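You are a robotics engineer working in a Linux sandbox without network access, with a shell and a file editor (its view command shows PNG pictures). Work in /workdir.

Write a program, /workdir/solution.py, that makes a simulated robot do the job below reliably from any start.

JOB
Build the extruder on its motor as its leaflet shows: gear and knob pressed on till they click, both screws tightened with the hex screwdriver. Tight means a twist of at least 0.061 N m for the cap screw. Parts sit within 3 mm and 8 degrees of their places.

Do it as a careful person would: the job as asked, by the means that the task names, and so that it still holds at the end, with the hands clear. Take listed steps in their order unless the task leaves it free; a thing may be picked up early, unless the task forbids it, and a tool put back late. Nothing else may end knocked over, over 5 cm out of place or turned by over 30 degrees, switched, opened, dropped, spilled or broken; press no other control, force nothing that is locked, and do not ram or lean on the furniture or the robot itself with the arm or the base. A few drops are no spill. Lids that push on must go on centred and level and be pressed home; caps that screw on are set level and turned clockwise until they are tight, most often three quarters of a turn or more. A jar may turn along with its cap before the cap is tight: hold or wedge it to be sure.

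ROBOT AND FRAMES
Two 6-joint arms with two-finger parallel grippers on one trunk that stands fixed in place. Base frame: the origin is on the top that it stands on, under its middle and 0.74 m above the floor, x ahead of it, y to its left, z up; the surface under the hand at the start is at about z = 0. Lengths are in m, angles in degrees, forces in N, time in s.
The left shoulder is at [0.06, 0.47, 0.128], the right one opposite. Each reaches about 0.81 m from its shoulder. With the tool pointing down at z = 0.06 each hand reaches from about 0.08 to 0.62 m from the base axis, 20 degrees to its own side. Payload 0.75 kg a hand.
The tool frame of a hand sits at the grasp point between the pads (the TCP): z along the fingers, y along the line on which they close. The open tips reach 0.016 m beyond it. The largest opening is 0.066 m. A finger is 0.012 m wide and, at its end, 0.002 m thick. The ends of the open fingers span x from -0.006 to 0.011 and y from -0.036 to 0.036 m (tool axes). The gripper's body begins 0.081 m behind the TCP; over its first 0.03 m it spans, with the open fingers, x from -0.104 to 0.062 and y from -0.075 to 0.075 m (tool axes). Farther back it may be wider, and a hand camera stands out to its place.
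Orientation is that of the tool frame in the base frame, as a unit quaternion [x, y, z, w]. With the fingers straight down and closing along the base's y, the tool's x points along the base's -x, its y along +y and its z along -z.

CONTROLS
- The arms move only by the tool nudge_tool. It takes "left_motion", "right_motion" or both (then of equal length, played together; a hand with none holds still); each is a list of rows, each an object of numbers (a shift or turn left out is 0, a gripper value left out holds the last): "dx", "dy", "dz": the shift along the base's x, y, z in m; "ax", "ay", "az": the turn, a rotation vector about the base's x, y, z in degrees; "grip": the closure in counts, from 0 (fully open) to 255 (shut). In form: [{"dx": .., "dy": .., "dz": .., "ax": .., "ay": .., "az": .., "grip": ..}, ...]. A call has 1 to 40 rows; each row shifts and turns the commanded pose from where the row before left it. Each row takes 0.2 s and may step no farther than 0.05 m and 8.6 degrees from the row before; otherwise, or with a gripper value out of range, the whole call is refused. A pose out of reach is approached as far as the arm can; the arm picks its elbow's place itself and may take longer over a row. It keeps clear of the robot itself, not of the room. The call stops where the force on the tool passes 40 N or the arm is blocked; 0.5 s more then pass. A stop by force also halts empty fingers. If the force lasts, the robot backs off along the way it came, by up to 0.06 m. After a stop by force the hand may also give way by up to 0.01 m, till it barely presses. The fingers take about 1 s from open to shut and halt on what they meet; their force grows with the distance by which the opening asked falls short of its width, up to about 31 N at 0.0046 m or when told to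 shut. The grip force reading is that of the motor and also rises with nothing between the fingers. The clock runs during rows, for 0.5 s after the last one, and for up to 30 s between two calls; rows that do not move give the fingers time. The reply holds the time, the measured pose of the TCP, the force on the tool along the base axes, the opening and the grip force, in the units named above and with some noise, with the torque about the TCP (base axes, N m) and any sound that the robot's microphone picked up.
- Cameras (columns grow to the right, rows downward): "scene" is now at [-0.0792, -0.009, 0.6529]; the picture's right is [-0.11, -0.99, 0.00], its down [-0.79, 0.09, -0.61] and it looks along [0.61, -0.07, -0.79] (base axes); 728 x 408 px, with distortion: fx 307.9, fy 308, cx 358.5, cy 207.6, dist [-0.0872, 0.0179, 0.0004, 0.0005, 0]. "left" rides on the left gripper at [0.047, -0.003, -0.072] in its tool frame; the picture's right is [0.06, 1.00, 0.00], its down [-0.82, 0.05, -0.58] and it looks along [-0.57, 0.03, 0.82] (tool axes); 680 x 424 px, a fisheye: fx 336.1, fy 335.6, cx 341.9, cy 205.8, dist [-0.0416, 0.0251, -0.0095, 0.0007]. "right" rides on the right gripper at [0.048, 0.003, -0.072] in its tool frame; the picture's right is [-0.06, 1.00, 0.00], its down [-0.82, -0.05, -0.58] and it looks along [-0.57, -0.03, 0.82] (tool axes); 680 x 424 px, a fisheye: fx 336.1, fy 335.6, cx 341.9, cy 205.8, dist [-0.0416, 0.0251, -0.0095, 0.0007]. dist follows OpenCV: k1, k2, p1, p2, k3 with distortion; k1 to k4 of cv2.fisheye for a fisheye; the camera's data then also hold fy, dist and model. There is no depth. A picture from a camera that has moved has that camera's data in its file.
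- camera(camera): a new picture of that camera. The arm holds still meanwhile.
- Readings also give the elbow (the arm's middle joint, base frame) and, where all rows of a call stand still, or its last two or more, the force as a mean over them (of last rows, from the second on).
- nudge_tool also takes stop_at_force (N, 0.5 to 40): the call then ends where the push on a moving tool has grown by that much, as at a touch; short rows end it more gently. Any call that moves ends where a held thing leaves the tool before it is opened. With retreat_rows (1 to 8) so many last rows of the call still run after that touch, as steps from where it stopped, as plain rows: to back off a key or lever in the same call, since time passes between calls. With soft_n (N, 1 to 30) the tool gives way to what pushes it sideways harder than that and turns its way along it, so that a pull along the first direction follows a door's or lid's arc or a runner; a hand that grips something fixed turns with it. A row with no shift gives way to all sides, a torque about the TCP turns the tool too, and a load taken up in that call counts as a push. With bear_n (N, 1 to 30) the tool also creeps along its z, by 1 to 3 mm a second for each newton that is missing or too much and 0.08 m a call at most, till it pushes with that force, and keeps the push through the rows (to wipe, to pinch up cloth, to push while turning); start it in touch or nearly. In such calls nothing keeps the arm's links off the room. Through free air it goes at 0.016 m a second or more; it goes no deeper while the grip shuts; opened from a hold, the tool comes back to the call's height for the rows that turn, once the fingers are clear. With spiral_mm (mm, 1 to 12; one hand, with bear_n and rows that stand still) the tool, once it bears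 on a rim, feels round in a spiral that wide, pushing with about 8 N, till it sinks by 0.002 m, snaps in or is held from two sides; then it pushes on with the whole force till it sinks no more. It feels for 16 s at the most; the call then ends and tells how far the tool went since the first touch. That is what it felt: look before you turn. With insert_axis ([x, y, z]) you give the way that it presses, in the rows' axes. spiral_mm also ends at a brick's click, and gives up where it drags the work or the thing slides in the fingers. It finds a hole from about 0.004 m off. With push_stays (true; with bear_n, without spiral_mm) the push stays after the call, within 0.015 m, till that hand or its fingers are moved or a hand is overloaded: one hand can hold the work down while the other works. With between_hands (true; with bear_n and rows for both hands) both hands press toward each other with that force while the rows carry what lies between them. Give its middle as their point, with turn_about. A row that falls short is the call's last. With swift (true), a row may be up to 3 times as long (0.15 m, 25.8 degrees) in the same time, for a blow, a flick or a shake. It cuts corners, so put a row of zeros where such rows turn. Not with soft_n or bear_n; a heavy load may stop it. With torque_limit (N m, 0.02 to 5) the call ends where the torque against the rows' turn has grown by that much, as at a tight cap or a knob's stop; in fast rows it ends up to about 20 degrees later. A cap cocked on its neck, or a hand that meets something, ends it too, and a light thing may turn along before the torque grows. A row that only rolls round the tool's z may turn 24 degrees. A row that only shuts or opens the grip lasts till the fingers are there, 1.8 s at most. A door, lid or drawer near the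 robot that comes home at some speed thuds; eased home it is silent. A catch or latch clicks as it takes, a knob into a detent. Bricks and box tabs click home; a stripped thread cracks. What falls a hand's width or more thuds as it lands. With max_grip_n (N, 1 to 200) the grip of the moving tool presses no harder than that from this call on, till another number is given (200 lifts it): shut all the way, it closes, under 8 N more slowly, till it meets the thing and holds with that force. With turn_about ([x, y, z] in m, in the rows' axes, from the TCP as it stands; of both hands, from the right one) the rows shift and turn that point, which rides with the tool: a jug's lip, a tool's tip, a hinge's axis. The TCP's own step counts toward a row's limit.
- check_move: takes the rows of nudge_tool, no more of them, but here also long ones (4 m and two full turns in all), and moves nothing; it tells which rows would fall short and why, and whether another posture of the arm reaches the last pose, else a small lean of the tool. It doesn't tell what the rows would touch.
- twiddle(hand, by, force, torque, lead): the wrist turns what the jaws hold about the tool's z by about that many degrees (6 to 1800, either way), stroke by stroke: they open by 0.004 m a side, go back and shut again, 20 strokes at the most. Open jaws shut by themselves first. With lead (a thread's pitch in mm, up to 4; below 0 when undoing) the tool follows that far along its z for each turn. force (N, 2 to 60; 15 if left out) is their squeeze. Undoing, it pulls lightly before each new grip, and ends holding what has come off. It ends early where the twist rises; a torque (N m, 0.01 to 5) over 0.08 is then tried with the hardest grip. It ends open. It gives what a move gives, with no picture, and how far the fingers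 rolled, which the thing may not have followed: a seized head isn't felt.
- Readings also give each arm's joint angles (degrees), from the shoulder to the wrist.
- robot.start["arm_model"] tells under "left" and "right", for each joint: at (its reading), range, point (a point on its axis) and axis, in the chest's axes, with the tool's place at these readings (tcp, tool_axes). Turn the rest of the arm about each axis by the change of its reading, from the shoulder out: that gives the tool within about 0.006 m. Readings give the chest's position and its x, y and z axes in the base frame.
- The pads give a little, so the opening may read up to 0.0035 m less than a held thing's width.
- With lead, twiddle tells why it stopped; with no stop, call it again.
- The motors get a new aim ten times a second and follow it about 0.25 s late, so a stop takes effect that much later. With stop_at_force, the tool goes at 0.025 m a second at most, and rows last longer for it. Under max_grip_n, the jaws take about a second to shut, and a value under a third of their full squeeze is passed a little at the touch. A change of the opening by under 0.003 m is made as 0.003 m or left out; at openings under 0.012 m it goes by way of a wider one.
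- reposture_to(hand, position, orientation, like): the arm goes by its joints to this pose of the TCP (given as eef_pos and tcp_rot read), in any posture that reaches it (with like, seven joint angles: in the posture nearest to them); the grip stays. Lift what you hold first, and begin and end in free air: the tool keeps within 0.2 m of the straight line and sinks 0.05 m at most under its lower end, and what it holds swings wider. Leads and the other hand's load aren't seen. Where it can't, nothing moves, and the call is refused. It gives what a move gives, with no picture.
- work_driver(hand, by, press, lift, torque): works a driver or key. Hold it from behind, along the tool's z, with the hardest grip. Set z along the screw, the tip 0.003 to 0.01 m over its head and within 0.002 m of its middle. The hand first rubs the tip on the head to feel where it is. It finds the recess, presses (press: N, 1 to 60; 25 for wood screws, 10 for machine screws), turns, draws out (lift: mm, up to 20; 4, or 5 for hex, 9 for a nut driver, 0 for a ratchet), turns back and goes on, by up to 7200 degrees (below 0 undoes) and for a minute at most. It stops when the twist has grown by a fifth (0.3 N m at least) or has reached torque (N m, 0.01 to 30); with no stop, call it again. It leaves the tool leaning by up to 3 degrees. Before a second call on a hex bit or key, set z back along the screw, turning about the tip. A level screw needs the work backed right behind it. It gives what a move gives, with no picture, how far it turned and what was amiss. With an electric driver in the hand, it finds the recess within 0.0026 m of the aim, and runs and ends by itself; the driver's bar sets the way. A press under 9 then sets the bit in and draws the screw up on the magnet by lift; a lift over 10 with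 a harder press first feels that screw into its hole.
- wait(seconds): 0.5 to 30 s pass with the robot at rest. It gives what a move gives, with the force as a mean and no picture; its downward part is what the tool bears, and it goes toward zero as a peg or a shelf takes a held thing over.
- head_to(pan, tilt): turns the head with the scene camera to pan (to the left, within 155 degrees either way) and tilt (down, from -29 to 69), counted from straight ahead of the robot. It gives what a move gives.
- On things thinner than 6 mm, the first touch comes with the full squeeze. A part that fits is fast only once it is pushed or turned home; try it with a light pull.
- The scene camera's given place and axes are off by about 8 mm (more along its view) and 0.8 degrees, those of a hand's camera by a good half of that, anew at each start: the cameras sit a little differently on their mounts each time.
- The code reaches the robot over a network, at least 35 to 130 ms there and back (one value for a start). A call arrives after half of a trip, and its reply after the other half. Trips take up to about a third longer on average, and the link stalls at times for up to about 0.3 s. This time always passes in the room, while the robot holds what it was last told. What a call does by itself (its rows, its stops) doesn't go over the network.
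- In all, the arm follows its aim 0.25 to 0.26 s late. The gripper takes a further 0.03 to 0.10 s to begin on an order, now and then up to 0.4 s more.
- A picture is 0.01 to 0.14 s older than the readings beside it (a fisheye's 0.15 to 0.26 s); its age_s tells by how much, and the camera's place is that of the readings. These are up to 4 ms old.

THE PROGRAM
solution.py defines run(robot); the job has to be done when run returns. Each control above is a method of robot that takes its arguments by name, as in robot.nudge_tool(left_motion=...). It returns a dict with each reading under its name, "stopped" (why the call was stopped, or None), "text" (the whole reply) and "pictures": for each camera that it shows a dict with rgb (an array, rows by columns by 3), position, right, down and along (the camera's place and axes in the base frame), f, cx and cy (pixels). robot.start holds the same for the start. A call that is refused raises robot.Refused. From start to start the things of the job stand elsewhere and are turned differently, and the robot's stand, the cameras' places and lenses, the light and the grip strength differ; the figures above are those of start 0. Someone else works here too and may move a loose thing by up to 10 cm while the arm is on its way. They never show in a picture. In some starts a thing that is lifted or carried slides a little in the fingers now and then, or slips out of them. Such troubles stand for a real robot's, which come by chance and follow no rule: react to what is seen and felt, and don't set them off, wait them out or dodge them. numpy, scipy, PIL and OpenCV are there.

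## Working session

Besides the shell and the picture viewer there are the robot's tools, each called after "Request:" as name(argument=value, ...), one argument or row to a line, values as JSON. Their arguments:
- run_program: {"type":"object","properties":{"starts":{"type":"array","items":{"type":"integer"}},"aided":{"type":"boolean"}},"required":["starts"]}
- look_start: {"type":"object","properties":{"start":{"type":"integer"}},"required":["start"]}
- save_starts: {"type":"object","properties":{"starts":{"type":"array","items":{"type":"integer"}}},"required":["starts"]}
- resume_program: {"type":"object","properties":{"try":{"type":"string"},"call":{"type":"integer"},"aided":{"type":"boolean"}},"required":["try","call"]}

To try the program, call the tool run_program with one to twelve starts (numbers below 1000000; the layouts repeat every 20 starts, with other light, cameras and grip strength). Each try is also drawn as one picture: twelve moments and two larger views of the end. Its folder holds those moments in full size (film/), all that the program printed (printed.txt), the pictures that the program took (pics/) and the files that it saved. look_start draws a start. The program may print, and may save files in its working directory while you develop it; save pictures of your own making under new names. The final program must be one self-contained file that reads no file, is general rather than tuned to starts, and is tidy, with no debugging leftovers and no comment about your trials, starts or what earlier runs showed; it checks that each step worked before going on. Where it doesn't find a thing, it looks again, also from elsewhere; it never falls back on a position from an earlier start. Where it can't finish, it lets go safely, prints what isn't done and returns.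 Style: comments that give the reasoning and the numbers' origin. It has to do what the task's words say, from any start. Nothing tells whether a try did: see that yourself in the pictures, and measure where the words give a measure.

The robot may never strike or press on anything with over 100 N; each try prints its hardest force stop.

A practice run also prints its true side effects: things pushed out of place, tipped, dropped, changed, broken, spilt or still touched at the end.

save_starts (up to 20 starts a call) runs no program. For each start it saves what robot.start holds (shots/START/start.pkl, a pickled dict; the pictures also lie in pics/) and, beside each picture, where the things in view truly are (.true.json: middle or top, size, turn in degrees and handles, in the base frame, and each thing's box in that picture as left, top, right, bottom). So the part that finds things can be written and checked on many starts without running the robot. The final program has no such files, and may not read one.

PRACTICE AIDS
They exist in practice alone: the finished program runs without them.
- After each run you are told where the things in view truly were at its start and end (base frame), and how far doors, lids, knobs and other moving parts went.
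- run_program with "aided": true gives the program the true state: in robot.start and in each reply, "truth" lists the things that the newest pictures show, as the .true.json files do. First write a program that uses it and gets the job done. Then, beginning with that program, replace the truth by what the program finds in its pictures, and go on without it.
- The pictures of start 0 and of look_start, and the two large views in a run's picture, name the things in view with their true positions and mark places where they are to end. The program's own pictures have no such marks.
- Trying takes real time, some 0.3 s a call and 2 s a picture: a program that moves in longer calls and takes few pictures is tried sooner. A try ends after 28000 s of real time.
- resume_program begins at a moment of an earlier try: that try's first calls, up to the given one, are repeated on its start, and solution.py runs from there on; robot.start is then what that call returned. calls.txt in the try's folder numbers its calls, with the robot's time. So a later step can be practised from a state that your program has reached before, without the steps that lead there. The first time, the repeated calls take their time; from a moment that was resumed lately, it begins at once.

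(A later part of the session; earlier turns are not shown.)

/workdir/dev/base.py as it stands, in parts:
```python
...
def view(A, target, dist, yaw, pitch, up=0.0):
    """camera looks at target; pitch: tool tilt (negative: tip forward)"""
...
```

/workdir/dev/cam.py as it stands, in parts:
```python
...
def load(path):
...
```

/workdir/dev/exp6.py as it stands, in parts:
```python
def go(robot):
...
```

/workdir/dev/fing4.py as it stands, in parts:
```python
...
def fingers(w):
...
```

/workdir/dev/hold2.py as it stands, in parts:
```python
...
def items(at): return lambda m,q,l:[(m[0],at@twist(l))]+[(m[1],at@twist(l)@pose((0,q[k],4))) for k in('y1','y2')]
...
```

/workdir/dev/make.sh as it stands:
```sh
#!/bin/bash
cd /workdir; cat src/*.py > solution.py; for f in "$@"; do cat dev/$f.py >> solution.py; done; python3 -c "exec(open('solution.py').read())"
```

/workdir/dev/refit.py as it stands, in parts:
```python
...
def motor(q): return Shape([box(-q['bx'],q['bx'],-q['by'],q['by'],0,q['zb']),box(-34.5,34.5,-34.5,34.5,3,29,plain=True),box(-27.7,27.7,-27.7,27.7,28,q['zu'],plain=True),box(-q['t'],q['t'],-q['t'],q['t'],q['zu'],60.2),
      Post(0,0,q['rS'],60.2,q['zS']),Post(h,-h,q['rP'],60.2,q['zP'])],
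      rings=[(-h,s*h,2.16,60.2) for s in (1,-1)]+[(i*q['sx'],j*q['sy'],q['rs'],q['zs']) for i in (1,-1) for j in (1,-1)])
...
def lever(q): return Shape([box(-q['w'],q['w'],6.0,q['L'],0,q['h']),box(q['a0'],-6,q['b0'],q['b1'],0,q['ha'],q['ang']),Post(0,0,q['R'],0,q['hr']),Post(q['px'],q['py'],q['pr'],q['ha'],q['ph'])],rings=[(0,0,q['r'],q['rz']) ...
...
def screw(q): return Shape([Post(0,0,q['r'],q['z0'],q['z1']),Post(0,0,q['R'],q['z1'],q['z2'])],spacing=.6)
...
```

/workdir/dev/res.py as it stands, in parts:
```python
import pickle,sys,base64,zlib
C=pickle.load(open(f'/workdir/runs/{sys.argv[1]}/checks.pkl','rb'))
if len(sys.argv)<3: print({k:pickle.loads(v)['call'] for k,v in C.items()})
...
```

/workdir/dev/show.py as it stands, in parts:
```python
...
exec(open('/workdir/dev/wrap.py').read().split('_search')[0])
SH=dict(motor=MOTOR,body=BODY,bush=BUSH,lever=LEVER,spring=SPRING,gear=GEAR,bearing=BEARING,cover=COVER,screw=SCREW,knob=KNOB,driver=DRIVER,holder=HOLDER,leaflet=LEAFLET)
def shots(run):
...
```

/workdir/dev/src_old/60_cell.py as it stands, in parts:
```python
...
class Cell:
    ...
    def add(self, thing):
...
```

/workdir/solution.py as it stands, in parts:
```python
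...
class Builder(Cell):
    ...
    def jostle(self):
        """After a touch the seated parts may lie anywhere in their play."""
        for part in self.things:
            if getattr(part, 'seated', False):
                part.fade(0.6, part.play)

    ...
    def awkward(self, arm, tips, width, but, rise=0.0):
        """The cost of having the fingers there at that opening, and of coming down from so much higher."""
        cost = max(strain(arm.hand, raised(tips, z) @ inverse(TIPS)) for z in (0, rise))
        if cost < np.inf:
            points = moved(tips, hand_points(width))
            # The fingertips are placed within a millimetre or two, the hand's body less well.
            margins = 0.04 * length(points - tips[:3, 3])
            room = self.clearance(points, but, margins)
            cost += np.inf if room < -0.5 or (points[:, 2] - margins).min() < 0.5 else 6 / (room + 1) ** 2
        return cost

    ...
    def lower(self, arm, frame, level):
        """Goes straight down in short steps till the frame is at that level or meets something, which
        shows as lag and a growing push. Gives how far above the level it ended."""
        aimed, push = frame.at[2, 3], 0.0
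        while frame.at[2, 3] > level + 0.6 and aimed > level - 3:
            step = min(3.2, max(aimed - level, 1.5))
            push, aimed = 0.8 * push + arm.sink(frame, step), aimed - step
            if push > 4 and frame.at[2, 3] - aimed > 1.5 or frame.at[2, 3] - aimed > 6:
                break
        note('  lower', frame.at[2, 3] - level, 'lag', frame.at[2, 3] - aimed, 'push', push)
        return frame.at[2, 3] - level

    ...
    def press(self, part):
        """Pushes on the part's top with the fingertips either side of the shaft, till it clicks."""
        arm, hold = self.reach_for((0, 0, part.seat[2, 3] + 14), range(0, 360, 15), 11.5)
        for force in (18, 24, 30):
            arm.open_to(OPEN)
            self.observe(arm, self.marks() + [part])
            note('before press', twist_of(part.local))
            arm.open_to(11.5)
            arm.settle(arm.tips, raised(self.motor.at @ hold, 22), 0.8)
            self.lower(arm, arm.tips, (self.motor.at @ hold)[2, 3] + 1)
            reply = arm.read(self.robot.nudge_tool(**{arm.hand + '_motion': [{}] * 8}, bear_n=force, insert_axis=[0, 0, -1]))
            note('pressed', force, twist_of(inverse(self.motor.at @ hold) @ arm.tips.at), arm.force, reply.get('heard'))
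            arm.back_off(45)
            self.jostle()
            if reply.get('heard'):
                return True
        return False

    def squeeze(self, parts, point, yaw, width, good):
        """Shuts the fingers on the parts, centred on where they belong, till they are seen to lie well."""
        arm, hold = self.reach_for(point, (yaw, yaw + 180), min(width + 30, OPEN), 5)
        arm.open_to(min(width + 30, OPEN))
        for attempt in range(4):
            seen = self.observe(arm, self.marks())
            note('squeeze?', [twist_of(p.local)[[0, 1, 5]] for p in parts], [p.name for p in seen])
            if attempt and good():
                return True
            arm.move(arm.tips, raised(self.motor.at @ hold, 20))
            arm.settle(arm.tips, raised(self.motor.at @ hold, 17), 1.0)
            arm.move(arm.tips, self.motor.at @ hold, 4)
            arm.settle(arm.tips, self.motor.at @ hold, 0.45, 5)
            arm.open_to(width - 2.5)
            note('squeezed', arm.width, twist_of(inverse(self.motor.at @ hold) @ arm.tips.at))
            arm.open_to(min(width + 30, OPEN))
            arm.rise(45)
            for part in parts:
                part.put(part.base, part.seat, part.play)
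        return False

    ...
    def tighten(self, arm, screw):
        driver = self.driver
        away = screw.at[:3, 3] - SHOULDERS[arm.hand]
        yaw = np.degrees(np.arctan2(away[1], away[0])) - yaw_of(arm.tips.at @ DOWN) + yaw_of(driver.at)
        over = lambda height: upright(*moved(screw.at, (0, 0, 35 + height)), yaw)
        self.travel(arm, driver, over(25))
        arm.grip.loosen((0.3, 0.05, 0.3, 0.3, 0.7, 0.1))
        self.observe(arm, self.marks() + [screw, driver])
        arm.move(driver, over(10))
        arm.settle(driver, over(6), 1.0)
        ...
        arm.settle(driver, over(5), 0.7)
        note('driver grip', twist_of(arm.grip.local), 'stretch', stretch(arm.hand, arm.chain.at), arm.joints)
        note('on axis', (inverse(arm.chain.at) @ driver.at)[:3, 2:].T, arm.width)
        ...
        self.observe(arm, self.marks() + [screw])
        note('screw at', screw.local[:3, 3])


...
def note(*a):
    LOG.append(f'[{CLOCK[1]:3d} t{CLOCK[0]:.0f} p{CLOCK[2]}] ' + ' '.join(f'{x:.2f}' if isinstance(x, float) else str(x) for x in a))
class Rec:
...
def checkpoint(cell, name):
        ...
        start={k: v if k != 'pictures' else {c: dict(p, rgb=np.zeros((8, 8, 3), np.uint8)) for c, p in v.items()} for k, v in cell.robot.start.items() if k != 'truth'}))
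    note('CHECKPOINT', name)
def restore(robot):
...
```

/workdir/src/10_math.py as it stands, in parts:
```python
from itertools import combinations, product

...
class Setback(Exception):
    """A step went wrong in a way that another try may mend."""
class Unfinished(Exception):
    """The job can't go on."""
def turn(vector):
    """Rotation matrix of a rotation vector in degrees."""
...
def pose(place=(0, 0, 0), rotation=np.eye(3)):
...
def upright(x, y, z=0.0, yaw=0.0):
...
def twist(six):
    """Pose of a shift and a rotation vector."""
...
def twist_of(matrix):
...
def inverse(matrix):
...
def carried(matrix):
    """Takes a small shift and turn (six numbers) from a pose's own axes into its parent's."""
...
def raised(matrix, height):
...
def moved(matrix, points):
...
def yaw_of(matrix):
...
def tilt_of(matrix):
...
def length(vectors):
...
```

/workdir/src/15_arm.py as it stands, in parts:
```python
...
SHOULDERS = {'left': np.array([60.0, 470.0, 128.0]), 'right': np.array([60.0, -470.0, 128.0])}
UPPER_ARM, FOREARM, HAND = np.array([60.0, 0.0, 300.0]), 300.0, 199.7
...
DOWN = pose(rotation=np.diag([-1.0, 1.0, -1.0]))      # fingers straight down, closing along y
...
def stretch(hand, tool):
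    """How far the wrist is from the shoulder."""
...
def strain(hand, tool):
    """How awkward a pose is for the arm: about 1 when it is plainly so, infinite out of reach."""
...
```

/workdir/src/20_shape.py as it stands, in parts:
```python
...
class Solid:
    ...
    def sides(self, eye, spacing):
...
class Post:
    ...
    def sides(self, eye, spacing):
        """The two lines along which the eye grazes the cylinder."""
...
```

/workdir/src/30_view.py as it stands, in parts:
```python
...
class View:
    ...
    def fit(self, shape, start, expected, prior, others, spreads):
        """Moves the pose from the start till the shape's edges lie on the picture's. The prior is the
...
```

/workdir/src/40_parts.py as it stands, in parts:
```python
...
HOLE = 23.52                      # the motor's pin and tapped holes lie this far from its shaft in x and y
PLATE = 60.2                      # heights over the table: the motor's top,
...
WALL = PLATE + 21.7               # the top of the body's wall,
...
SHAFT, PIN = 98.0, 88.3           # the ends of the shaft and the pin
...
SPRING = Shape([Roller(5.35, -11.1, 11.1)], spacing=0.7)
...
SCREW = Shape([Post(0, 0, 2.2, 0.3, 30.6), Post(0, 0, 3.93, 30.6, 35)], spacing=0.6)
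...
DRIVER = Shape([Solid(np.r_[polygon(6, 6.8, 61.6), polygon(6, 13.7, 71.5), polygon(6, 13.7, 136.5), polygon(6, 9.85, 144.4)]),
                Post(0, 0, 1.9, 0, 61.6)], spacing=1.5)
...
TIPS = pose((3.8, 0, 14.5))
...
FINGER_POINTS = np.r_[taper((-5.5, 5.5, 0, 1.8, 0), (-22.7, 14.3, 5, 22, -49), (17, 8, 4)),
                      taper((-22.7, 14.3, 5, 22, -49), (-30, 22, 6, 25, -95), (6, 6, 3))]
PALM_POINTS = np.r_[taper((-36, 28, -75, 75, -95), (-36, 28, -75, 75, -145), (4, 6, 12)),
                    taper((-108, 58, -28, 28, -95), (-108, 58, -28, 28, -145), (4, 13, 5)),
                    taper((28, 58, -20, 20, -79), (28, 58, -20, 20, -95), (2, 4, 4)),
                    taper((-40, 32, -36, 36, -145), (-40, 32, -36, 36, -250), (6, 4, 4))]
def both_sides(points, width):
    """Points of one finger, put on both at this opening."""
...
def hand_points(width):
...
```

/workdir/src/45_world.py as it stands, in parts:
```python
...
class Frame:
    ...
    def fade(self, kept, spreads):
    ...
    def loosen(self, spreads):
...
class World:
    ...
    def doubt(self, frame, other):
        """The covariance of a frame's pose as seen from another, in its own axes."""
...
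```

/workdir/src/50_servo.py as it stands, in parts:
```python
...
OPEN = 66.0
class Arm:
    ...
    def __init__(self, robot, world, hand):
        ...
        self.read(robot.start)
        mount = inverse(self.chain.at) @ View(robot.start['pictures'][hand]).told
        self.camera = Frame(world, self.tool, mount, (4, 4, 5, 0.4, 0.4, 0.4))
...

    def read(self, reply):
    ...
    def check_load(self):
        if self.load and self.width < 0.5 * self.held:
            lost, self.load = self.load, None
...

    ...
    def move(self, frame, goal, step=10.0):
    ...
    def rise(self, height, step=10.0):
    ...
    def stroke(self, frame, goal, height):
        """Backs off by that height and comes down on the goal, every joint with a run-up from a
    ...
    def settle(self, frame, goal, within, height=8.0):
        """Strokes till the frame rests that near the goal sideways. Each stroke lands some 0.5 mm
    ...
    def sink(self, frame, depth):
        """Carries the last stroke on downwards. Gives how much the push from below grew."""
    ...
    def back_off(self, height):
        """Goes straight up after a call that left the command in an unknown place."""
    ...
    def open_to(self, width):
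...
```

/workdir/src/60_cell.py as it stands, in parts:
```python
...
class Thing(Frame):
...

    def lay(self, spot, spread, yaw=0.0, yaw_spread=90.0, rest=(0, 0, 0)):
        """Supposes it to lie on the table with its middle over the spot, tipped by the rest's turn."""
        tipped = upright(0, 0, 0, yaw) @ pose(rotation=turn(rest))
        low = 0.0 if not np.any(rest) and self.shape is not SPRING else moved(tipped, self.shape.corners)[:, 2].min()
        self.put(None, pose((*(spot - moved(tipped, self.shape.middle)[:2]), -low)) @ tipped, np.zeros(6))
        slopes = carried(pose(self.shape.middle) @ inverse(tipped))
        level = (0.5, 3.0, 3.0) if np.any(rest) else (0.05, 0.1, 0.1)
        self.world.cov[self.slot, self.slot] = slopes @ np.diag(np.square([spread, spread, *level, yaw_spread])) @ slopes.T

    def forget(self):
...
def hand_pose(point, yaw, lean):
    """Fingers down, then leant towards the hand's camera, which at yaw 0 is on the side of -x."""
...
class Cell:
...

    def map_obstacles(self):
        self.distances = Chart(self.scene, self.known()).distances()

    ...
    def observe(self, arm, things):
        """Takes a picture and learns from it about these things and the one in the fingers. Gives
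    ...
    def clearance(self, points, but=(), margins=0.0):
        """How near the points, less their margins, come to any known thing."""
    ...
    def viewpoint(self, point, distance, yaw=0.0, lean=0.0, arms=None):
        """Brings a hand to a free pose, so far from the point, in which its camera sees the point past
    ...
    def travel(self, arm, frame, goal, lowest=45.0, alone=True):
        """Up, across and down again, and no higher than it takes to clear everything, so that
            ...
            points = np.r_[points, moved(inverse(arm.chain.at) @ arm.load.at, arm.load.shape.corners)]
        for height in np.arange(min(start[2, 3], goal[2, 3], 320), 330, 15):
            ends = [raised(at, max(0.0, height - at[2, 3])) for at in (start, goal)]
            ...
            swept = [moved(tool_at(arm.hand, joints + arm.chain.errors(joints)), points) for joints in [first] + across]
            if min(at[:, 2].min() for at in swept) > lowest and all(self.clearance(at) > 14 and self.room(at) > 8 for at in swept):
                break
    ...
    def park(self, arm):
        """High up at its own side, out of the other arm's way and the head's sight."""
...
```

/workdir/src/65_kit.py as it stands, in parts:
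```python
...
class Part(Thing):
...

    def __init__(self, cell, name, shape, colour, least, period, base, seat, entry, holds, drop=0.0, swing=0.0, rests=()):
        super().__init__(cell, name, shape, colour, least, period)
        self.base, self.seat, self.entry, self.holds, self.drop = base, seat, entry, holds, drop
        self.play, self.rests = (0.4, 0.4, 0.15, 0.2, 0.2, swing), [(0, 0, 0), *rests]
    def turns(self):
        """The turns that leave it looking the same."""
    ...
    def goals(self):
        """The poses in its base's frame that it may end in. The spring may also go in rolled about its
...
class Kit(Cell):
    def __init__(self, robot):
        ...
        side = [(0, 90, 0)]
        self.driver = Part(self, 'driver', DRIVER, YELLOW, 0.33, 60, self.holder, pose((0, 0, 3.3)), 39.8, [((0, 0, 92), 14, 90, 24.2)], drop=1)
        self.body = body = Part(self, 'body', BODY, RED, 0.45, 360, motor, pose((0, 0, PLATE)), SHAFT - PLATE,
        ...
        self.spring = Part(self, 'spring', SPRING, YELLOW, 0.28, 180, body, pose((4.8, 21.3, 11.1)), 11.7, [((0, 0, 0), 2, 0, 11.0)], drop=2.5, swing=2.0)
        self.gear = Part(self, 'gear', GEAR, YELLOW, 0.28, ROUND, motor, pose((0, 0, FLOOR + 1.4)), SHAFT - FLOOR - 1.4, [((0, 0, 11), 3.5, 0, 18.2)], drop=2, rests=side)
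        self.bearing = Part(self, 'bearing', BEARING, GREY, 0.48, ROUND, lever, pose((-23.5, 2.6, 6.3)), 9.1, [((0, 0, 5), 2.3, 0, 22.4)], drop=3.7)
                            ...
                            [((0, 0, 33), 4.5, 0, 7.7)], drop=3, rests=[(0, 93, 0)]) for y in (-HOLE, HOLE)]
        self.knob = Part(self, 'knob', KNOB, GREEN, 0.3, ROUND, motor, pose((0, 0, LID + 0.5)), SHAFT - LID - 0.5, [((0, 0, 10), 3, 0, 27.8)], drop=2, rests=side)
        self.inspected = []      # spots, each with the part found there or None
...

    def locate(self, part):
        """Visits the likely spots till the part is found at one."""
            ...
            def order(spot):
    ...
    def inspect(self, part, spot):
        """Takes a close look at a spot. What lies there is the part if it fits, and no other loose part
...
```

View /workdir/dev/a1.png

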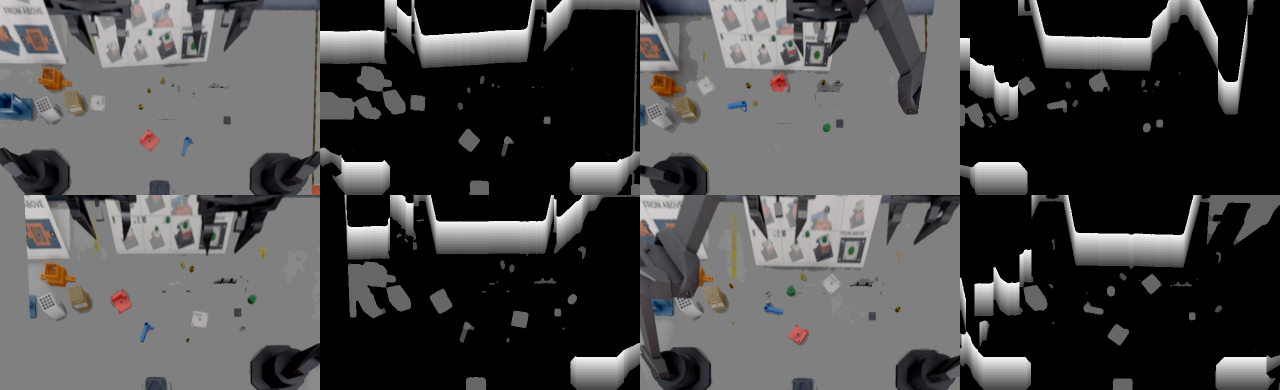

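```bash
cd /workdir; cat > src/70_handle.py <<'E'


# ---------------------------------------------------------------------------------------------
# Taking parts and putting them in
# ---------------------------------------------------------------------------------------------

# A way to hold a part: the fingertips' pose in the part's frame, how far they reach past the point
# that they pinch, and the part's width there.
Hold = namedtuple('Hold', 'cost arm tips depth width')
FREE_SPOTS = list(product((170, 220, 270), range(-160, 161, 40)))      # near the middle, where both arms work well


def cheapest(options):
    return min(options, key=lambda option: option[0])


class Handler(Kit):
    def carrier(self, part):
        return next((arm for arm in self.arms if arm.load is part), None)

    def jostle(self):
        """After a touch the seated parts may lie anywhere in their play."""
        for part in self.things:
            if part.seated:
                part.fade(0.6, part.play)

    # Planning

    def awkward(self, arm, tips, width, but=(), rise=40.0):
        """The cost of having the fingers there at that opening, and of coming down from so much higher."""
        cost = max(strain(arm.hand, raised(tips, z) @ inverse(TIPS)) for z in (0, rise))
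        if cost == np.inf:
            return cost
        points = moved(tips, hand_points(min(width, OPEN)))
        # The fingertips are placed within a millimetre or two, the hand's body less well.
        margins = 0.04 * length(points - tips[:3, 3])
        gap, room = self.clearance(points, but, margins), self.room(points, margins)
        if gap < -0.5 or (points[:, 2] - margins).min() < 0.5:
            return np.inf
        # The head's picture tells only roughly what else is in the way, so that rules nothing out.
        return cost + 6 / (gap + 1) ** 2 + 40 / (max(room, 0) + 4) ** 2 + max(-room, 0) / 2 + (tilt_of(tips @ DOWN) / 28) ** 2

    def putting(self, part, hold):
        """The cost of putting the part in with this hold, and the pose that suits the hold best."""
        return cheapest((self.awkward(hold.arm, raised(part.base.at @ goal, part.drop) @ hold.tips, hold.width + 3, [part], part.entry + 15), goal)
                        for goal in part.goals())

    def holds(self, part):
        """The ways to hold the part, each with the cost of putting it in so. Putting asks for more
        precision than taking, and counts for more."""
        holds = []
        for arm, (rank, (point, depth, yaw, width)), lean in product(self.arms, enumerate(part.holds), range(-48, 49, 12)):
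            for flip in (0, 180)[:1 + (part.period == 360)]:
                hold = Hold(0.0, arm, hand_pose(point, yaw + flip, lean) @ pose((0, 0, depth)), depth, width)
                # Leant that way, the camera looks down the screw and its head hides its shank.
                blind = part.shape is SCREW and -40 < lean < 0
                holds.append(hold._replace(cost=1.7 * self.putting(part, hold)[0] + 0.7 * rank + 5 * blind))
        return sorted(holds, key=lambda hold: hold.cost)

    def taking(self, part, holds, at):
        """The best of these holds on the part if it lies at that pose. Fingers that would touch the
        table may take it a little higher up."""
        best = holds[0]._replace(cost=np.inf)
        for hold, turned in product(holds, part.turns()):
            if hold.cost < best.cost:
                tips = at @ turned @ hold.tips
                lift = max(0.0, 1.2 - moved(tips, both_sides(FINGER_POINTS, hold.width + 12))[..., 2].min())
                cost = hold.cost + lift / 2 + self.awkward(hold.arm, raised(tips, lift), hold.width + 12, [part]) if lift < 5 else np.inf
                if cost < best.cost:
                    best = hold._replace(cost=cost, tips=inverse(at) @ raised(tips, lift))
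        return best

    @staticmethod
    def present_hold(arm):
        return Hold(0.0, arm, inverse(arm.load.at) @ arm.tips.at, 0.0, arm.held)

    # Taking

    def fetch(self, part):
        """Finds the part and takes it in a hold that serves to put it in. If there is no good one where
        it lies, it is first moved to a better place on the table."""
        for last in (False, True):
            self.find(part)
            holds = self.holds(part)
            direct = self.taking(part, holds, part.at)
            note('PLAN', part.name, direct.arm.hand, direct.cost, 'best put', holds[0].cost, 'lean', tilt_of(direct.tips @ DOWN))
            if holds[0].cost == np.inf:
                raise Setback(f'there is no room to put the {part.name} in')
            if direct.cost < np.inf and (last or part.parent or direct.cost < holds[0].cost + 7):
                return self.take(part, direct)
            anyhow = self.taking(part, [hold._replace(cost=0.0) for hold in holds], part.at)
            self.set_down(self.take(part, anyhow), holds)
        raise Setback(f'no hold serves for the {part.name}')

    def take(self, part, hold):
        """Comes down on the part in stages, looking again at each, and lifts it."""
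        if hold.cost == np.inf:
            raise Setback(f'the fingers cannot get at the {part.name}')
        arm, sockets = hold.arm, [self.holder] * (part.parent is self.holder)
        goal = lambda height: raised(part.at @ hold.tips, height)
        top = moved(part.at, part.shape.corners)[:, 2].max() - goal(0)[2, 3] + 7
        self.travel(arm, arm.tips, goal(top + 25), alone=not self.carrier(part))
        arm.open_to(min(hold.width + 12, OPEN))
        for near in (False, True):
            if near:
                arm.move(arm.tips, goal(top + 3))
                arm.settle(arm.tips, goal(top), 1.0)
            if part not in self.observe(arm, sockets + [part]):
                raise Setback(f'the {part.name} is not where it was')
        if top > 28:
            arm.move(arm.tips, goal(15))
        for gain in (0.7, 0.5, 0.5, 0.4):
            miss = arm.stroke(arm.tips, goal(0), min(top + 4, 15))
            if np.all(np.abs(twist_of(inverse(goal(0)) @ arm.tips.at)[:3]) < (1.3, 1.6, 1.0)):
                break
            arm.lead = arm.lead + gain * miss
        self.observe(arm, [part])
        self.grasp(part, hold)
        arm.rise(50 if sockets else 25)
        self.observe(arm, [])
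        note('held', twist_of(arm.grip.local), arm.width)
        return arm

    def grasp(self, part, hold):
        """Shuts the fingers, which stand round the part. A hand that held it before lets go."""
        arm, giver = hold.arm, self.carrier(part)
        off = twist_of(inverse(part.at @ hold.tips) @ arm.tips.at)
        arm.open_to(0)
        note('took', part.name, off, 'width', arm.width)
        # The pads give by up to 3.5 mm.
        if not -4 < arm.width - hold.width < 2:
            arm.open_to(min(hold.width + 12, OPEN))
            raise Setback(f'the fingers shut to {arm.width:.1f} mm on the {part.name}')
        if giver:
            giver.load = None
            giver.open_to(OPEN)
        # The squeeze centres the part and sets it square to the pads.
        pinch = pose((0, 0, -hold.depth))
        arm.grip.put(arm.tips, pinch, (0.6, 0.25, 0.5, 0.5, 1.2, 0.5))
        part.put(arm.grip, inverse(hold.tips @ twist(off * (1, 0, 1, 0, 1, 0)) @ pinch), np.zeros(6))
        arm.load, arm.held, part.merit, part.seated = part, hold.width, np.inf, False

    # Putting down

    def lower(self, arm, frame, level):
        """Goes straight down in short steps till the frame is at that level or meets something, which
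        shows as lag and a growing push. Gives how far above the level it ended."""
        aimed, push = frame.at[2, 3], 0.0
        while frame.at[2, 3] > level + 0.6 and aimed > level - 3:
            step = min(3.2, max(aimed - level, 1.5))
            push, aimed = 0.8 * push + arm.sink(frame, step), aimed - step
            if push > 4 and frame.at[2, 3] - aimed > 1.5 or frame.at[2, 3] - aimed > 6:
                break
        note('  lower', frame.at[2, 3] - level, 'lag', frame.at[2, 3] - aimed, 'push', push)
        return frame.at[2, 3] - level

    def let_go(self, arm, wider):
        top = moved(arm.load.at, arm.load.shape.corners)[:, 2].max()
        arm.load = None
        arm.open_to(min(arm.held + wider, OPEN))
        arm.rise(max(35, top + 15 - arm.tips.at[2, 3]))
        arm.open_to(OPEN)

    def set_down(self, arm, holds=()):
        """Puts the part in the fingers on a free spot of the table, where these holds can take it again."""
        part, hold = arm.load, self.present_hold(arm)
        gaps = [min(self.clearance(points), self.room(points)) for points in np.array([[(*spot, 5.0)] for spot in FREE_SPOTS])]
        spots = [FREE_SPOTS[i] for i in np.argsort(-np.minimum(gaps, 50) + 0.05 * length(np.array(FREE_SPOTS) - (190, 0)))[:3]]
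        options = []
        for spot, yaw, rest in product(spots, range(0, 360, 30), part.rests):
            at = part.lying(spot, yaw, rest)
            # If the hand is in the way, the part has to fall the last bit; a screw can't stand at all.
            cost, fall = cheapest((self.awkward(arm, raised(at, fall) @ hold.tips, hold.width + 8, [part]) + fall, fall) for fall in (0, 6, 15, 30))
            options.append((cost + 8 * (any(rest) != (part.shape in (SCREW, DRIVER))), raised(at, fall), at))
        options = sorted(options, key=lambda option: option[0])[:24]
        _, goal, _ = cheapest((cost + (min(self.taking(part, holds[:8], at).cost, 50) if holds else 0), goal, at) for cost, goal, at in options)
        self.travel(arm, part, raised(goal, 30))
        self.observe(arm, [])
        arm.move(part, raised(goal, 10))
        self.lower(arm, part, goal[2, 3])
        self.let_go(arm, 8)
        part.forget()
        part.known = self.inspect(part, moved(goal, part.shape.middle)[:2])

    def insert(self, arm):
        """Lines the part up just over its pin or hole and lowers it. Where it sticks it is raised a
        little, measured and lined up anew, and from the third time on a little to one side or another."""
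        part = arm.load
        marks = [self.holder] if part is self.driver else self.marks()
        cost, goal = self.putting(part, self.present_hold(arm))
        if cost == np.inf:
            self.set_down(arm)
            raise Setback(f'the {part.name} has turned too far in the fingers')
        seat = lambda height: raised(part.base.at @ goal, height)
        high = max(part.entry + 15, (SHAFT + 8 - seat(0)[2, 3]) * (part is not self.driver))
        self.travel(arm, part, seat(high))
        arm.grip.loosen((0.3, 0.05, 0.3, 0.1, 0.7, 0.1))
        if marks[0] not in self.observe(arm, marks) and part.shape.radius > 30:
            # A broad part hides the motor, which is then seen past its side.
            arm.move(part, min((pose(side * arm.tips.at[:3, 1]) @ part.at for side in (60, -60)),
                               key=lambda at: stretch(arm.hand, at @ inverse(part.at) @ arm.tips.at)))
            self.observe(arm, marks)
            arm.move(part, seat(high))
        self.check_hold(arm, seat(0))
        arm.move(part, seat(part.entry + 8))
        arm.settle(part, seat(part.entry + 2.5), 1.0)
        hover = part.entry + 2.5
        for count in range(12):
            self.observe(arm, marks)
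            self.check_hold(arm, seat(0))
            note('grip', twist_of(arm.grip.local), 'doubt', np.sqrt(np.diag(self.world.doubt(part, part.base))))
            aside = pose(turn((0, 0, 137 * count)) @ (0.7 * (count > 1 and count % 3 != 1), 0, 0))
            arm.settle(part, aside @ seat(hover), 0.35 if part.shape is SCREW else 0.6, 8 if hover > part.entry else 5)
            left = self.slide_in(arm, seat)
            note('lowered', twist_of(inverse(seat(0)) @ part.at))
            self.jostle()
            if left < min(4.0, part.entry - part.drop - 3):
                break
            hover = part.drop + left + 2.5 if part.drop + left < part.entry - 7 and count % 3 != 2 else part.entry + 2.5
            arm.rise(seat(hover + 2)[2, 3] - part.at[2, 3], 4)
            arm.grip.loosen((0.15, 0.03, 0.15, 0.1, 2.0, 0.1))
            arm.stroke(part, seat(hover), 5)
        else:
            raise Setback(f'the {part.name} does not go in')
        self.let_go(arm, 3)
        part.put(part.base, raised(goal, part.proud), np.add(part.play, (0, 0, 0.85, 0, 0, 0)))
        part.seated = part is not self.driver
        if part not in self.observe(arm, marks + [part]) and not self.confirm(part):
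            part.forget()
            raise Setback(f'the {part.name} is not in its place')
        note('placed', part.name, twist_of(inverse(goal) @ part.local))

    def check_hold(self, arm, goal):
        """A part that has swung round in the fingers needs a new plan."""
        if length(twist_of(inverse(goal) @ arm.load.at)[3:]) > 9:
            raise Setback(f'the {arm.load.name} has turned in the fingers')

    def slide_in(self, arm, seat):
        """Lowers the part in the fingers. Gives how far above its drop height it stuck. A screw that
        misses its hole gives way in the fingers with hardly a push, so it is looked at on the way."""
        part = arm.load
        if part.shape is SCREW and part.at[2, 3] > seat(part.entry)[2, 3]:
            self.lower(arm, part, seat(part.entry - 4)[2, 3])
            arm.grip.loosen((0.3, 0.03, 0.8, 0.1, 3.0, 0.1))
            self.observe(arm, [])
            off = (part.at - seat(part.entry))[:3, 3]
            note('  screw tip', off, tilt_of(part.at))
            if off[2] > -1.8 or length(off[:2]) > 2.0:
                return part.entry - part.drop
        return self.lower(arm, part, seat(part.drop)[2, 3])

    def install(self, part):
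        self.insert(self.carrier(part) or self.fetch(part))
E
cat > src/80_build.py <<'E'


# ---------------------------------------------------------------------------------------------
# The job
# ---------------------------------------------------------------------------------------------

DEEP, SHALLOW, SIDE = 90.0, 120.0, 86.0      # where the hands pinch the driver's handle, from its tip


class Builder(Handler):
    # Pressing and lining up

    def reach_for(self, point, yaws, width, depth=0.0):
        """Brings the best suited hand over that point. Gives the arm and its fingertips' pose in the motor's frame."""
        cost, arm, tips = cheapest((self.awkward(arm, raised(self.motor.at @ tips, 4), width) + (lean / 13) ** 2, arm, tips)
                                   for arm, yaw, lean in product(self.arms, yaws, (0, 12, -12, 24, -24))
                                   for tips in [hand_pose(point, yaw, lean) @ pose((0, 0, depth))])
        if cost == np.inf:
            raise Setback('neither hand can get at the motor')
        self.travel(arm, arm.tips, raised(self.motor.at @ tips, 45))
        return arm, tips

    def press(self, part):
        """Pushes on the part's top with the fingertips either side of the shaft, till it clicks."""
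        arm, tips = self.reach_for((0, 0, part.seat[2, 3] + part.shape.corners[:, 2].max()), range(0, 360, 15), 11.5)
        for force in (18, 24, 30):
            arm.open_to(OPEN)
            self.observe(arm, self.marks() + [part])
            note('before press', twist_of(part.local))
            arm.open_to(11.5)
            arm.settle(arm.tips, raised(self.motor.at @ tips, 22), 0.8)
            arm.heard.clear()
            self.lower(arm, arm.tips, (self.motor.at @ tips)[2, 3] + 1)
            arm.read(self.robot.nudge_tool(**{arm.hand + '_motion': [{}] * 8}, bear_n=force, insert_axis=[0, 0, -1]))
            note('pressed', force, twist_of(inverse(self.motor.at @ tips) @ arm.tips.at), arm.force, arm.heard)
            arm.back_off(45)
            self.jostle()
            if arm.heard:
                part.put(part.base, part.seat, part.play)
                return
        raise Setback(f'the {part.name} does not click')

    def squeeze(self, parts, point, yaw, width, good):
        """Shuts the fingers on the parts, centred on where they belong, till they are seen to lie well."""
        arm, tips = self.reach_for(point, (yaw, yaw + 180), width + 30, 5)
        arm.open_to(min(width + 30, OPEN))
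        for count in range(4):
            seen = self.observe(arm, self.marks())
            note('squeeze?', [twist_of(p.local)[[0, 1, 5]] for p in parts], [p.name for p in seen])
            if count and good():
                return
            arm.move(arm.tips, raised(self.motor.at @ tips, 20))
            arm.settle(arm.tips, raised(self.motor.at @ tips, 17), 1.0)
            arm.move(arm.tips, self.motor.at @ tips, 4)
            arm.settle(arm.tips, self.motor.at @ tips, 0.45, 5)
            arm.open_to(width - 2.5)
            note('squeezed', arm.width, twist_of(inverse(self.motor.at @ tips) @ arm.tips.at))
            arm.open_to(min(width + 30, OPEN))
            arm.rise(45)
            for part in parts:
                part.put(part.base, part.seat, part.play)
        raise Setback(f'the {parts[-1].name} does not stay straight')

    def straighten_lever(self, within):
        good = lambda: abs(yaw_of(self.lever.local) - yaw_of(self.lever.seat)) < within
        if not good():
            self.squeeze([self.lever], moved(self.lever.seat, (0, 59, 10)), 90, 11.9, good)

    def square_up(self):
        """Body and cover are equally wide, so one squeeze across both lines up their screw holes, which
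        are 0.75 mm wider all round than the screws."""
        holes = np.array([(-HOLE, HOLE, 0), (-HOLE, -HOLE, 0)])
        parts = [self.body, self.cover]
        self.squeeze(parts, (-14, 0, WALL - 3), 0, 58.8, lambda: max(length((moved(part.local, holes) - holes)[:, :2]).max() for part in parts) < 0.8)

    # The screwdriver

    @staticmethod
    def axial(arm, height):
        """A hold on two flats of the driver's handle that has its shank on the wrist's axis."""
        return Hold(0.0, arm, hand_pose((0, 0, height), 90, 0) @ arm.tips.local, TIPS[2, 3], 23.7)

    @staticmethod
    def sideways(arm):
        """Holds low on the handle, with the camera on top, which leave the rest to a hand from above."""
        return [Hold(0.0, arm, hand_pose((0, 0, SIDE), 90, lean) @ pose((0, 0, 12)), 12.0, 23.7) for lean in (-65, -72)]

    def working(self, hold, screw):
        """The cost of working on the screw with this hold, and the driver's pose on it."""
        away = screw.at[:3, 3] - SHOULDERS[hold.arm.hand]
        at = upright(*moved(screw.at, (0, 0, 35)), np.degrees(np.arctan2(away[1], away[0])) - yaw_of(hold.tips @ DOWN))
        return strain(hold.arm.hand, at @ hold.tips @ inverse(TIPS)), at

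    def hand_over(self, side, upper):
        """Passes the driver between these two holds, low over a free spot. The hand at the side comes
        first and stands still; the upper one does the lining up, and leaves first."""
        driver, down = self.driver, upper.arm.load is not None
        options = []
        for spot, yaw, turned in product(FREE_SPOTS, range(0, 360, 20), (0, 180)):
            at, tips = upright(*spot, 15, yaw), upright(0, 0, 0, turned + yaw_of(side.tips @ DOWN) - yaw_of(upper.tips @ DOWN)) @ upper.tips
            cost = self.awkward(side.arm, at @ side.tips, OPEN, [driver])
            # Each wrist keeps to its own side of the driver.
            wrist = moved(at @ side.tips, (0, 0, -HAND)) - at[:3, 3]
            if cost < np.inf and wrist[1] * SHOULDERS[side.arm.hand][1] > 0:
                gap = cKDTree(moved(side.tips, hand_points(OPEN))).query(moved(tips, PALM_POINTS))[0].min()
                options.append((cost + self.awkward(upper.arm, at @ tips, OPEN, [driver], 80) + 300 / gap ** 2, at, tips))
        cost, at, tips = cheapest(options + [(np.inf, None, None)])
        note('MEET', cost, twist_of(at), yaw_of(at @ side.tips @ DOWN), yaw_of(at @ tips @ DOWN))
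        if cost == np.inf:
            raise Setback('there is no room to pass the driver from hand to hand')
        self.travel(side.arm, side.arm.tips, at @ side.tips)
        if down:
            # The driver's yaw counts from the upper hand's hold on it.
            side = side._replace(tips=upper.tips @ inverse(tips) @ side.tips)
            goal = lambda height: raised(side.arm.tips.at @ inverse(side.tips), height)
            side.arm.open_to(OPEN)
            self.travel(upper.arm, driver, goal(SIDE + 25), alone=False)
            for height in (45, 0, 0):
                self.observe(upper.arm, [])
                upper.arm.move(driver, goal(height + 5))
                upper.arm.settle(driver, goal(height), 1.2)
                if driver not in self.observe(side.arm, [driver]) and height == 0:
                    raise Setback('the driver is not between the fingers')
            self.grasp(driver, side)
            upper.arm.rise(70)
        else:
            self.observe(side.arm, [])
            self.take(driver, upper._replace(tips=tips))
            upper.arm.rise(SIDE)
        self.park(upper.arm)

    def off_axis(self, arm):
        """How far the driver's tip lies from the axis about which the wrist turns it."""
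        return length((inverse(arm.tool.at) @ self.driver.at)[:2, 3])

    def wield(self, screw):
        """Gets the driver straight into a hand that can work on the screw. If that hand can't reach
        the holder, the other one hands it over."""
        driver, arm = self.driver, self.carrier(self.driver)
        if arm and self.off_axis(arm) < 3 and self.working(self.present_hold(arm), screw)[0] < np.inf:
            return arm
        self.stow()
        self.find(driver)
        holds = [self.axial(arm, DEEP) for arm in self.arms]
        direct = self.taking(driver, [hold._replace(cost=self.working(hold, screw)[0]) for hold in holds], driver.at)
        note('WIELD', direct.cost, direct.arm.hand)
        if direct.cost < np.inf:
            return self.take(driver, direct)
        cost, upper = cheapest((self.working(hold, screw)[0], hold) for hold in (self.axial(arm, SHALLOW) for arm in self.arms))
        if cost == np.inf:
            raise Unfinished('the screw is out of reach for the driver')
        helper = next(arm for arm in self.arms if arm is not upper.arm)
        self.take(driver, self.taking(driver, self.sideways(helper), driver.at))
        self.hand_over(self.present_hold(helper), upper)
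        return upper.arm

    def stow(self):
        """Stands the driver in its holder again."""
        arm = self.carrier(self.driver)
        if arm and self.putting(self.driver, self.present_hold(arm))[0] == np.inf:
            helper = next(other for other in self.arms if other is not arm)
            side = self.taking(self.driver, self.sideways(helper), self.holder.at @ self.driver.seat)
            self.hand_over(side, self.present_hold(arm))
            arm = helper
        if arm:
            self.insert(arm)

    def tighten(self, screw):
        arm, driver = self.wield(screw), self.driver
        _, on_head = self.working(self.present_hold(arm), screw)
        over = lambda height: upright(*moved(screw.at, (0, 0, 35 + height)), yaw_of(on_head))
        self.travel(arm, driver, over(25))
        arm.grip.loosen((0.3, 0.05, 0.3, 0.3, 0.7, 0.1))
        self.observe(arm, self.marks() + [screw])
        for _ in range(6):
            arm.move(driver, over(10))
            arm.settle(driver, over(6), 1.0)
            self.observe(arm, self.marks() + [screw])
            arm.settle(driver, over(5), 0.7)
            note('driver grip', twist_of(arm.grip.local), 'stretch', stretch(arm.hand, arm.chain.at), arm.joints)
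            note('on axis', (inverse(arm.tool.at) @ driver.at)[:3, 2:].T, arm.width)
            checkpoint(self, f'over{self.screws.index(screw)}_{_}')
            reply = arm.read(self.robot.work_driver(hand=arm.hand, by=3600, press=10, lift=5, torque=0.1))
            note('driven', (driver.at - over(0))[:3, 3], tilt_of(driver.at), reply.get('turned'))
            arm.back_off(25)
            self.travel(arm, driver, over(25))
            screw.loosen((0.3, 0.3, 2.5, 0, 0, 0))
            arm.grip.loosen((0.3, 0.05, 1, 0.3, 1.5, 0.1))
            self.observe(arm, self.marks() + [screw])
            note('screw at', screw.local[:3, 3], 'on axis', (inverse(arm.tool.at) @ driver.at)[:3, 2:].T, arm.width)
            if screw.local[2, 3] < PLATE - 4 and reply['stopped']:
                return
        raise Setback('the screw is not tight')

    # The whole

    def steps(self):
        """In the leaflet's order. The spring, the bearing and the cover only fit if the lever lies straight."""
        steps = [('find the motor', self.survey)]
        put = lambda part: [(f'put in the {part.name}', partial(self.install, part))]
        straight = lambda within: [('straighten the lever', partial(self.straighten_lever, within))]
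        press = lambda part: [(f'press the {part.name} on', partial(self.press, part))]
        steps += put(self.body) + put(self.bush) + put(self.lever) + straight(2.2) + put(self.spring) + straight(2.2)
        steps += put(self.gear) + press(self.gear) + straight(2.2) + put(self.bearing) + straight(2.2) + put(self.cover)
        steps += [('line up the screw holes', self.square_up)] + put(self.screws[0]) + put(self.screws[1])
        steps += [('tighten a screw', partial(self.tighten, screw)) for screw in self.screws] + [('put the driver back', self.stow)]
        return steps + put(self.knob) + press(self.knob) + straight(4.5)

    def recover(self):
        """Gets the hands up and clear, the higher one first."""
        for arm in sorted(self.arms, key=lambda arm: -arm.chain.at[2, 3]):
            if arm.tips.at[2, 3] < 240:
                arm.rise(60)

    def attempt(self, name, step):
        for count in range(7):
            try:
                if count:
                    self.recover()
                return step()
            except (Setback, self.robot.Refused) as setback:
                print(f'Trying again to {name}: {setback}')
                note('SETBACK', name, setback)
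        raise Unfinished(f'could not {name}')

    def withdraw(self):
        """Puts down what the hands hold, and parks them."""
        for arm in self.arms:
            for step in (self.stow if arm.load is self.driver else None, partial(self.set_down, arm)):
                with suppress(Setback, self.robot.Refused):
                    if step and arm.load:
                        step()
        for arm in self.arms:
            with suppress(Setback, self.robot.Refused):
                self.park(arm)


def run(robot):
    builder = Builder(robot)
    steps = builder.steps()
    try:
        while steps:
            builder.attempt(*steps[0])
            steps.pop(0)
        print('The extruder is built.')
    except Unfinished as reason:
        print(f'Giving up: {reason}. Not done: {", ".join(name for name, _ in steps)}.')
    builder.withdraw()
E
python3 - <<'E'
import re
def sub(p,a,b):
    s=open(p).read(); assert a in s,(p,a); open(p,'w').write(s.replace(a,b))
sub('src/10_math.py','from itertools import','from collections import namedtuple\nfrom contextlib import suppress\nfrom functools import partial\nfrom itertools import')
sub('src/50_servo.py','self.width < 0.5 * self.held:','self.width < 1.5:')
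sub('src/60_cell.py','''    def lay(self, spot, spread, yaw=0.0, yaw_spread=90.0, rest=(0, 0, 0)):
        """Supposes it to lie on the table with its middle over the spot, tipped by the rest's turn."""
        tipped = upright(0, 0, 0, yaw) @ pose(rotation=turn(rest))
        low = 0.0 if not np.any(rest) and self.shape is not SPRING else moved(tipped, self.shape.corners)[:, 2].min()
        self.put(None, pose((*(spot - moved(tipped, self.shape.middle)[:2]), -low)) @ tipped, np.zeros(6))
        slopes = carried(pose(self.shape.middle) @ inverse(tipped))
''','''    def lying(self, spot, yaw, rest):
        """Its pose on the table with its middle over the spot, tipped by the rest's turn."""
        tipped = upright(0, 0, 0, yaw) @ pose(rotation=turn(rest))
        low = 0.0 if not np.any(rest) and self.shape is not SPRING else moved(tipped, self.shape.corners)[:, 2].min()
        return pose((*(spot - moved(tipped, self.shape.middle)[:2]), -low)) @ tipped

    def lay(self, spot, spread, yaw=0.0, yaw_spread=90.0, rest=(0, 0, 0)):
        """Supposes it to lie so."""
        self.put(None, self.lying(spot, yaw, rest), np.zeros(6))
        slopes = carried(pose(self.shape.middle, self.local[:3, :3].T))
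''')
sub('src/60_cell.py','''        for height in np.arange(min(start[2, 3], goal[2, 3], 320), 330, 15):''','''        other = cKDTree(np.concatenate([moved(other.tips.at, hand_points(other.width)) for other in self.arms if other is not arm]))
        for height in np.arange(min(start[2, 3], goal[2, 3], 320), 330, 15):''')
sub('src/60_cell.py','''all(self.clearance(at) > 14 and self.room(at) > 8 for at in swept):''','''all(self.clearance(at) > 14 and self.room(at) > 8 and other.query(at)[0].min() > 25 for at in swept):''')
sub('src/65_kit.py','drop=0.0, swing=0.0, rests=()):','drop=0.0, proud=0.0, swing=0.0, rests=()):')
sub('src/65_kit.py','self.holds, self.drop = base, seat, entry, holds, drop','self.holds, self.drop, self.proud = base, seat, entry, holds, drop, proud')
sub('src/65_kit.py',"[((0, 0, 92), 14, 90, 24.2)], drop=1)","[], drop=1, rests=[(87, 0, 0)])")
sub('src/65_kit.py',"18.2)], drop=2, rests=side)","18.2)], drop=2, proud=2.5, rests=side)")
sub('src/65_kit.py',"27.8)], drop=2, rests=side)","27.0)], drop=2, proud=3.4, rests=side)")
sub('src/65_kit.py','''    def locate(self, part):''','''    def confirm(self, part):
        """Whether the part is where it is thought to be, from one of several sides."""
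        around = [self.holder] if part.parent is self.holder else self.marks() if part.parent else []
        for yaw in (0, 80, -80):
            arm = self.viewpoint(moved(part.at, part.shape.middle), 70 + part.shape.radius, yaw, lean=10)
            if arm and part in self.observe(arm, [thing for thing in around if thing is not part] + [part]):
                return True
        return False

    def find(self, part):
        if not (part.known and part.parent and self.confirm(part)):
            last_spot = part.known and moved(part.at, part.shape.middle)[:2]
            part.forget()
            part.known = last_spot is not False and self.inspect(part, last_spot)
            if not part.known:
                self.locate(part)

    def locate(self, part):''')
E
cat > dev/wrap.py <<'E'


# ---- development wrapper ----
import pickle, sys, time, traceback
np.set_printoptions(precision=2, suppress=True, linewidth=200)
LOG, SHOTS, CLOCK = [], [], [0.0, 0, 0]
def note(*a):
    LOG.append(f'[{CLOCK[1]:3d} t{CLOCK[0]:.0f} p{CLOCK[2]}] ' + ' '.join(f'{x:.2f}' if isinstance(x, float) else str(x) for x in a))
class Rec:
    def __init__(s, robot): s.r, s.log = robot, []; s.start = robot.start; s.Refused = robot.Refused; s.truth = robot.start.get('truth')
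    def __getstate__(s): return {}
    def __getattr__(s, n):
        if n.startswith('__'): raise AttributeError(n)
        def f(**kw):
            CLOCK[1] += 1; r = getattr(s.r, n)(**kw); CLOCK[0] = r.get('time', CLOCK[0]); CLOCK[2] += n == 'camera'
            s.log.append((n, kw, {k: v for k, v in r.items() if k != 'pictures'}))
            if r.get('truth'): s.truth = r['truth']
            extra = [l for l in r.get('text', '').split('\n') if not l.startswith(('time', 'left', 'right', 'chest', 'head')) and l]
            if n != 'camera' and (extra or r.get('stopped')): note('  !', n, r.get('stopped'), '|', ' / '.join(extra)[:500])
            return r
        return f
_search = Cell.search
def search(self, view, thing, paint=None):
    before = inverse(view.camera.at) @ thing.at
    t = time.process_time(); fit = _search(self, view, thing, paint)
    d = pose(rotation=thing.at[:3, :3]); off = twist_of(d @ inverse(before) @ fit.at @ inverse(d))
    note('   see', thing.name, fit.score, fit.count, 'm', float(fit.match), off, f'{time.process_time() - t:.1f}s')
    if not SHOTS or SHOTS[-1]['pic'] != CLOCK[2]: free = np.packbits(view.free)
    else: free = SHOTS[-1]['free']
    SHOTS.append(dict(pic=CLOCK[2], name=thing.name, fit=fit.at, score=fit.score, count=fit.count, before=before, camera=view.camera.at,
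                      free=free, all={t.name: inverse(view.camera.at) @ t.at for t in self.things if t.known}, scene=not view.fisheye,
                      held=[a.load.name for a in self.arms if a.load]))
    return fit
Cell.search = search
CHECKS, STEP = {}, [0]
def checkpoint(cell, name):
    fr = cell.world.frames; ix = lambda f: None if f is None else fr.index(f)
    keep = ('local', 'joints', 'known', 'seated', 'merit', 'tight')
    CHECKS[name] = pickle.dumps(dict(call=CLOCK[1], step=STEP[0], cov=cell.world.cov, frames=[(ix(f.parent), {k: v for k, v in f.__dict__.items() if k in keep}) for f in fr],
        arms=[({k: getattr(a, k) for k in ('joints', 'width', 'force', 'command', 'lead', 'way', 'moves', 'held')}, ix(a.load)) for a in cell.arms],
        obstacles=None if cell.distances is None else np.packbits(cell.distances < 0),
        start={k: v if k != 'pictures' else {c: dict(p, rgb=np.zeros((8, 8, 3), np.uint8)) for c, p in v.items()} for k, v in cell.robot.start.items() if k != 'truth'}))
    note('CHECKPOINT', name)
def restore(robot):
    import base64, zlib
    st = pickle.loads(zlib.decompress(base64.b64decode(STATE))); robot.start = st['start']; CLOCK[1] = st['call']; STEP[0] = st['step']
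    cell = Builder(robot); fr = cell.world.frames; cell.world.cov = st['cov']
    for f, (p, d) in zip(fr, st['frames']): f.parent = None if p is None else fr[p]; f.__dict__.update(d)
    for a, (d, l) in zip(cell.arms, st['arms']): a.__dict__.update(d); a.load = None if l is None else fr[l]
    if st['obstacles'] is not None:
        m = np.unpackbits(st['obstacles'])[:CELLS[..., 0].size * len(LEVELS)].reshape(*CELLS.shape[:2], -1)
        sp = lambda mask: CELL * cv2.distanceTransform(np.uint8(mask), cv2.DIST_L2, 5)
        cell.distances = np.stack([sp(m[..., i] == 0) - sp(m[..., i] > 0) for i in range(len(LEVELS))], -1)
    return cell
STATE, LAST, HOOK = None, 99, None
def run(robot):
    robot = Rec(robot); t0 = time.process_time()
    try:
        builder = restore(robot) if STATE else Builder(robot)
        steps = builder.steps()
        if HOOK: return HOOK(builder)
        try:
            while STEP[0] < min(len(steps), LAST + 1):
                checkpoint(builder, str(STEP[0])); note('STEP', STEP[0], steps[STEP[0]][0])
                builder.attempt(*steps[STEP[0]]); STEP[0] += 1
            print('Built.')
        except Unfinished as reason:
            print(f'Giving up at step {STEP[0]}: {reason}.'); note('UNFINISHED', reason)
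        builder.withdraw()
    except Exception:
        note(traceback.format_exc()); print(traceback.format_exc()[-700:])
    finally:
        print(f'sim {CLOCK[0]:.0f} s, {CLOCK[1]} calls, {CLOCK[2]} pictures, cpu {time.process_time() - t0:.0f} s')
        open('log.txt', 'w').write('\n'.join(LOG) + '\n'); pickle.dump((robot.log, SHOTS), open('log.pkl', 'wb')); pickle.dump(CHECKS, open('checks.pkl', 'wb'))
E
sed -i 's/,leaflet=LEAFLET//; /^exec(open/d' dev/show.py
dev/make.sh wrap; ls runs | tail -5
```

```text
016_start0
016_start14
016_start5
017_start14
017_start5
```

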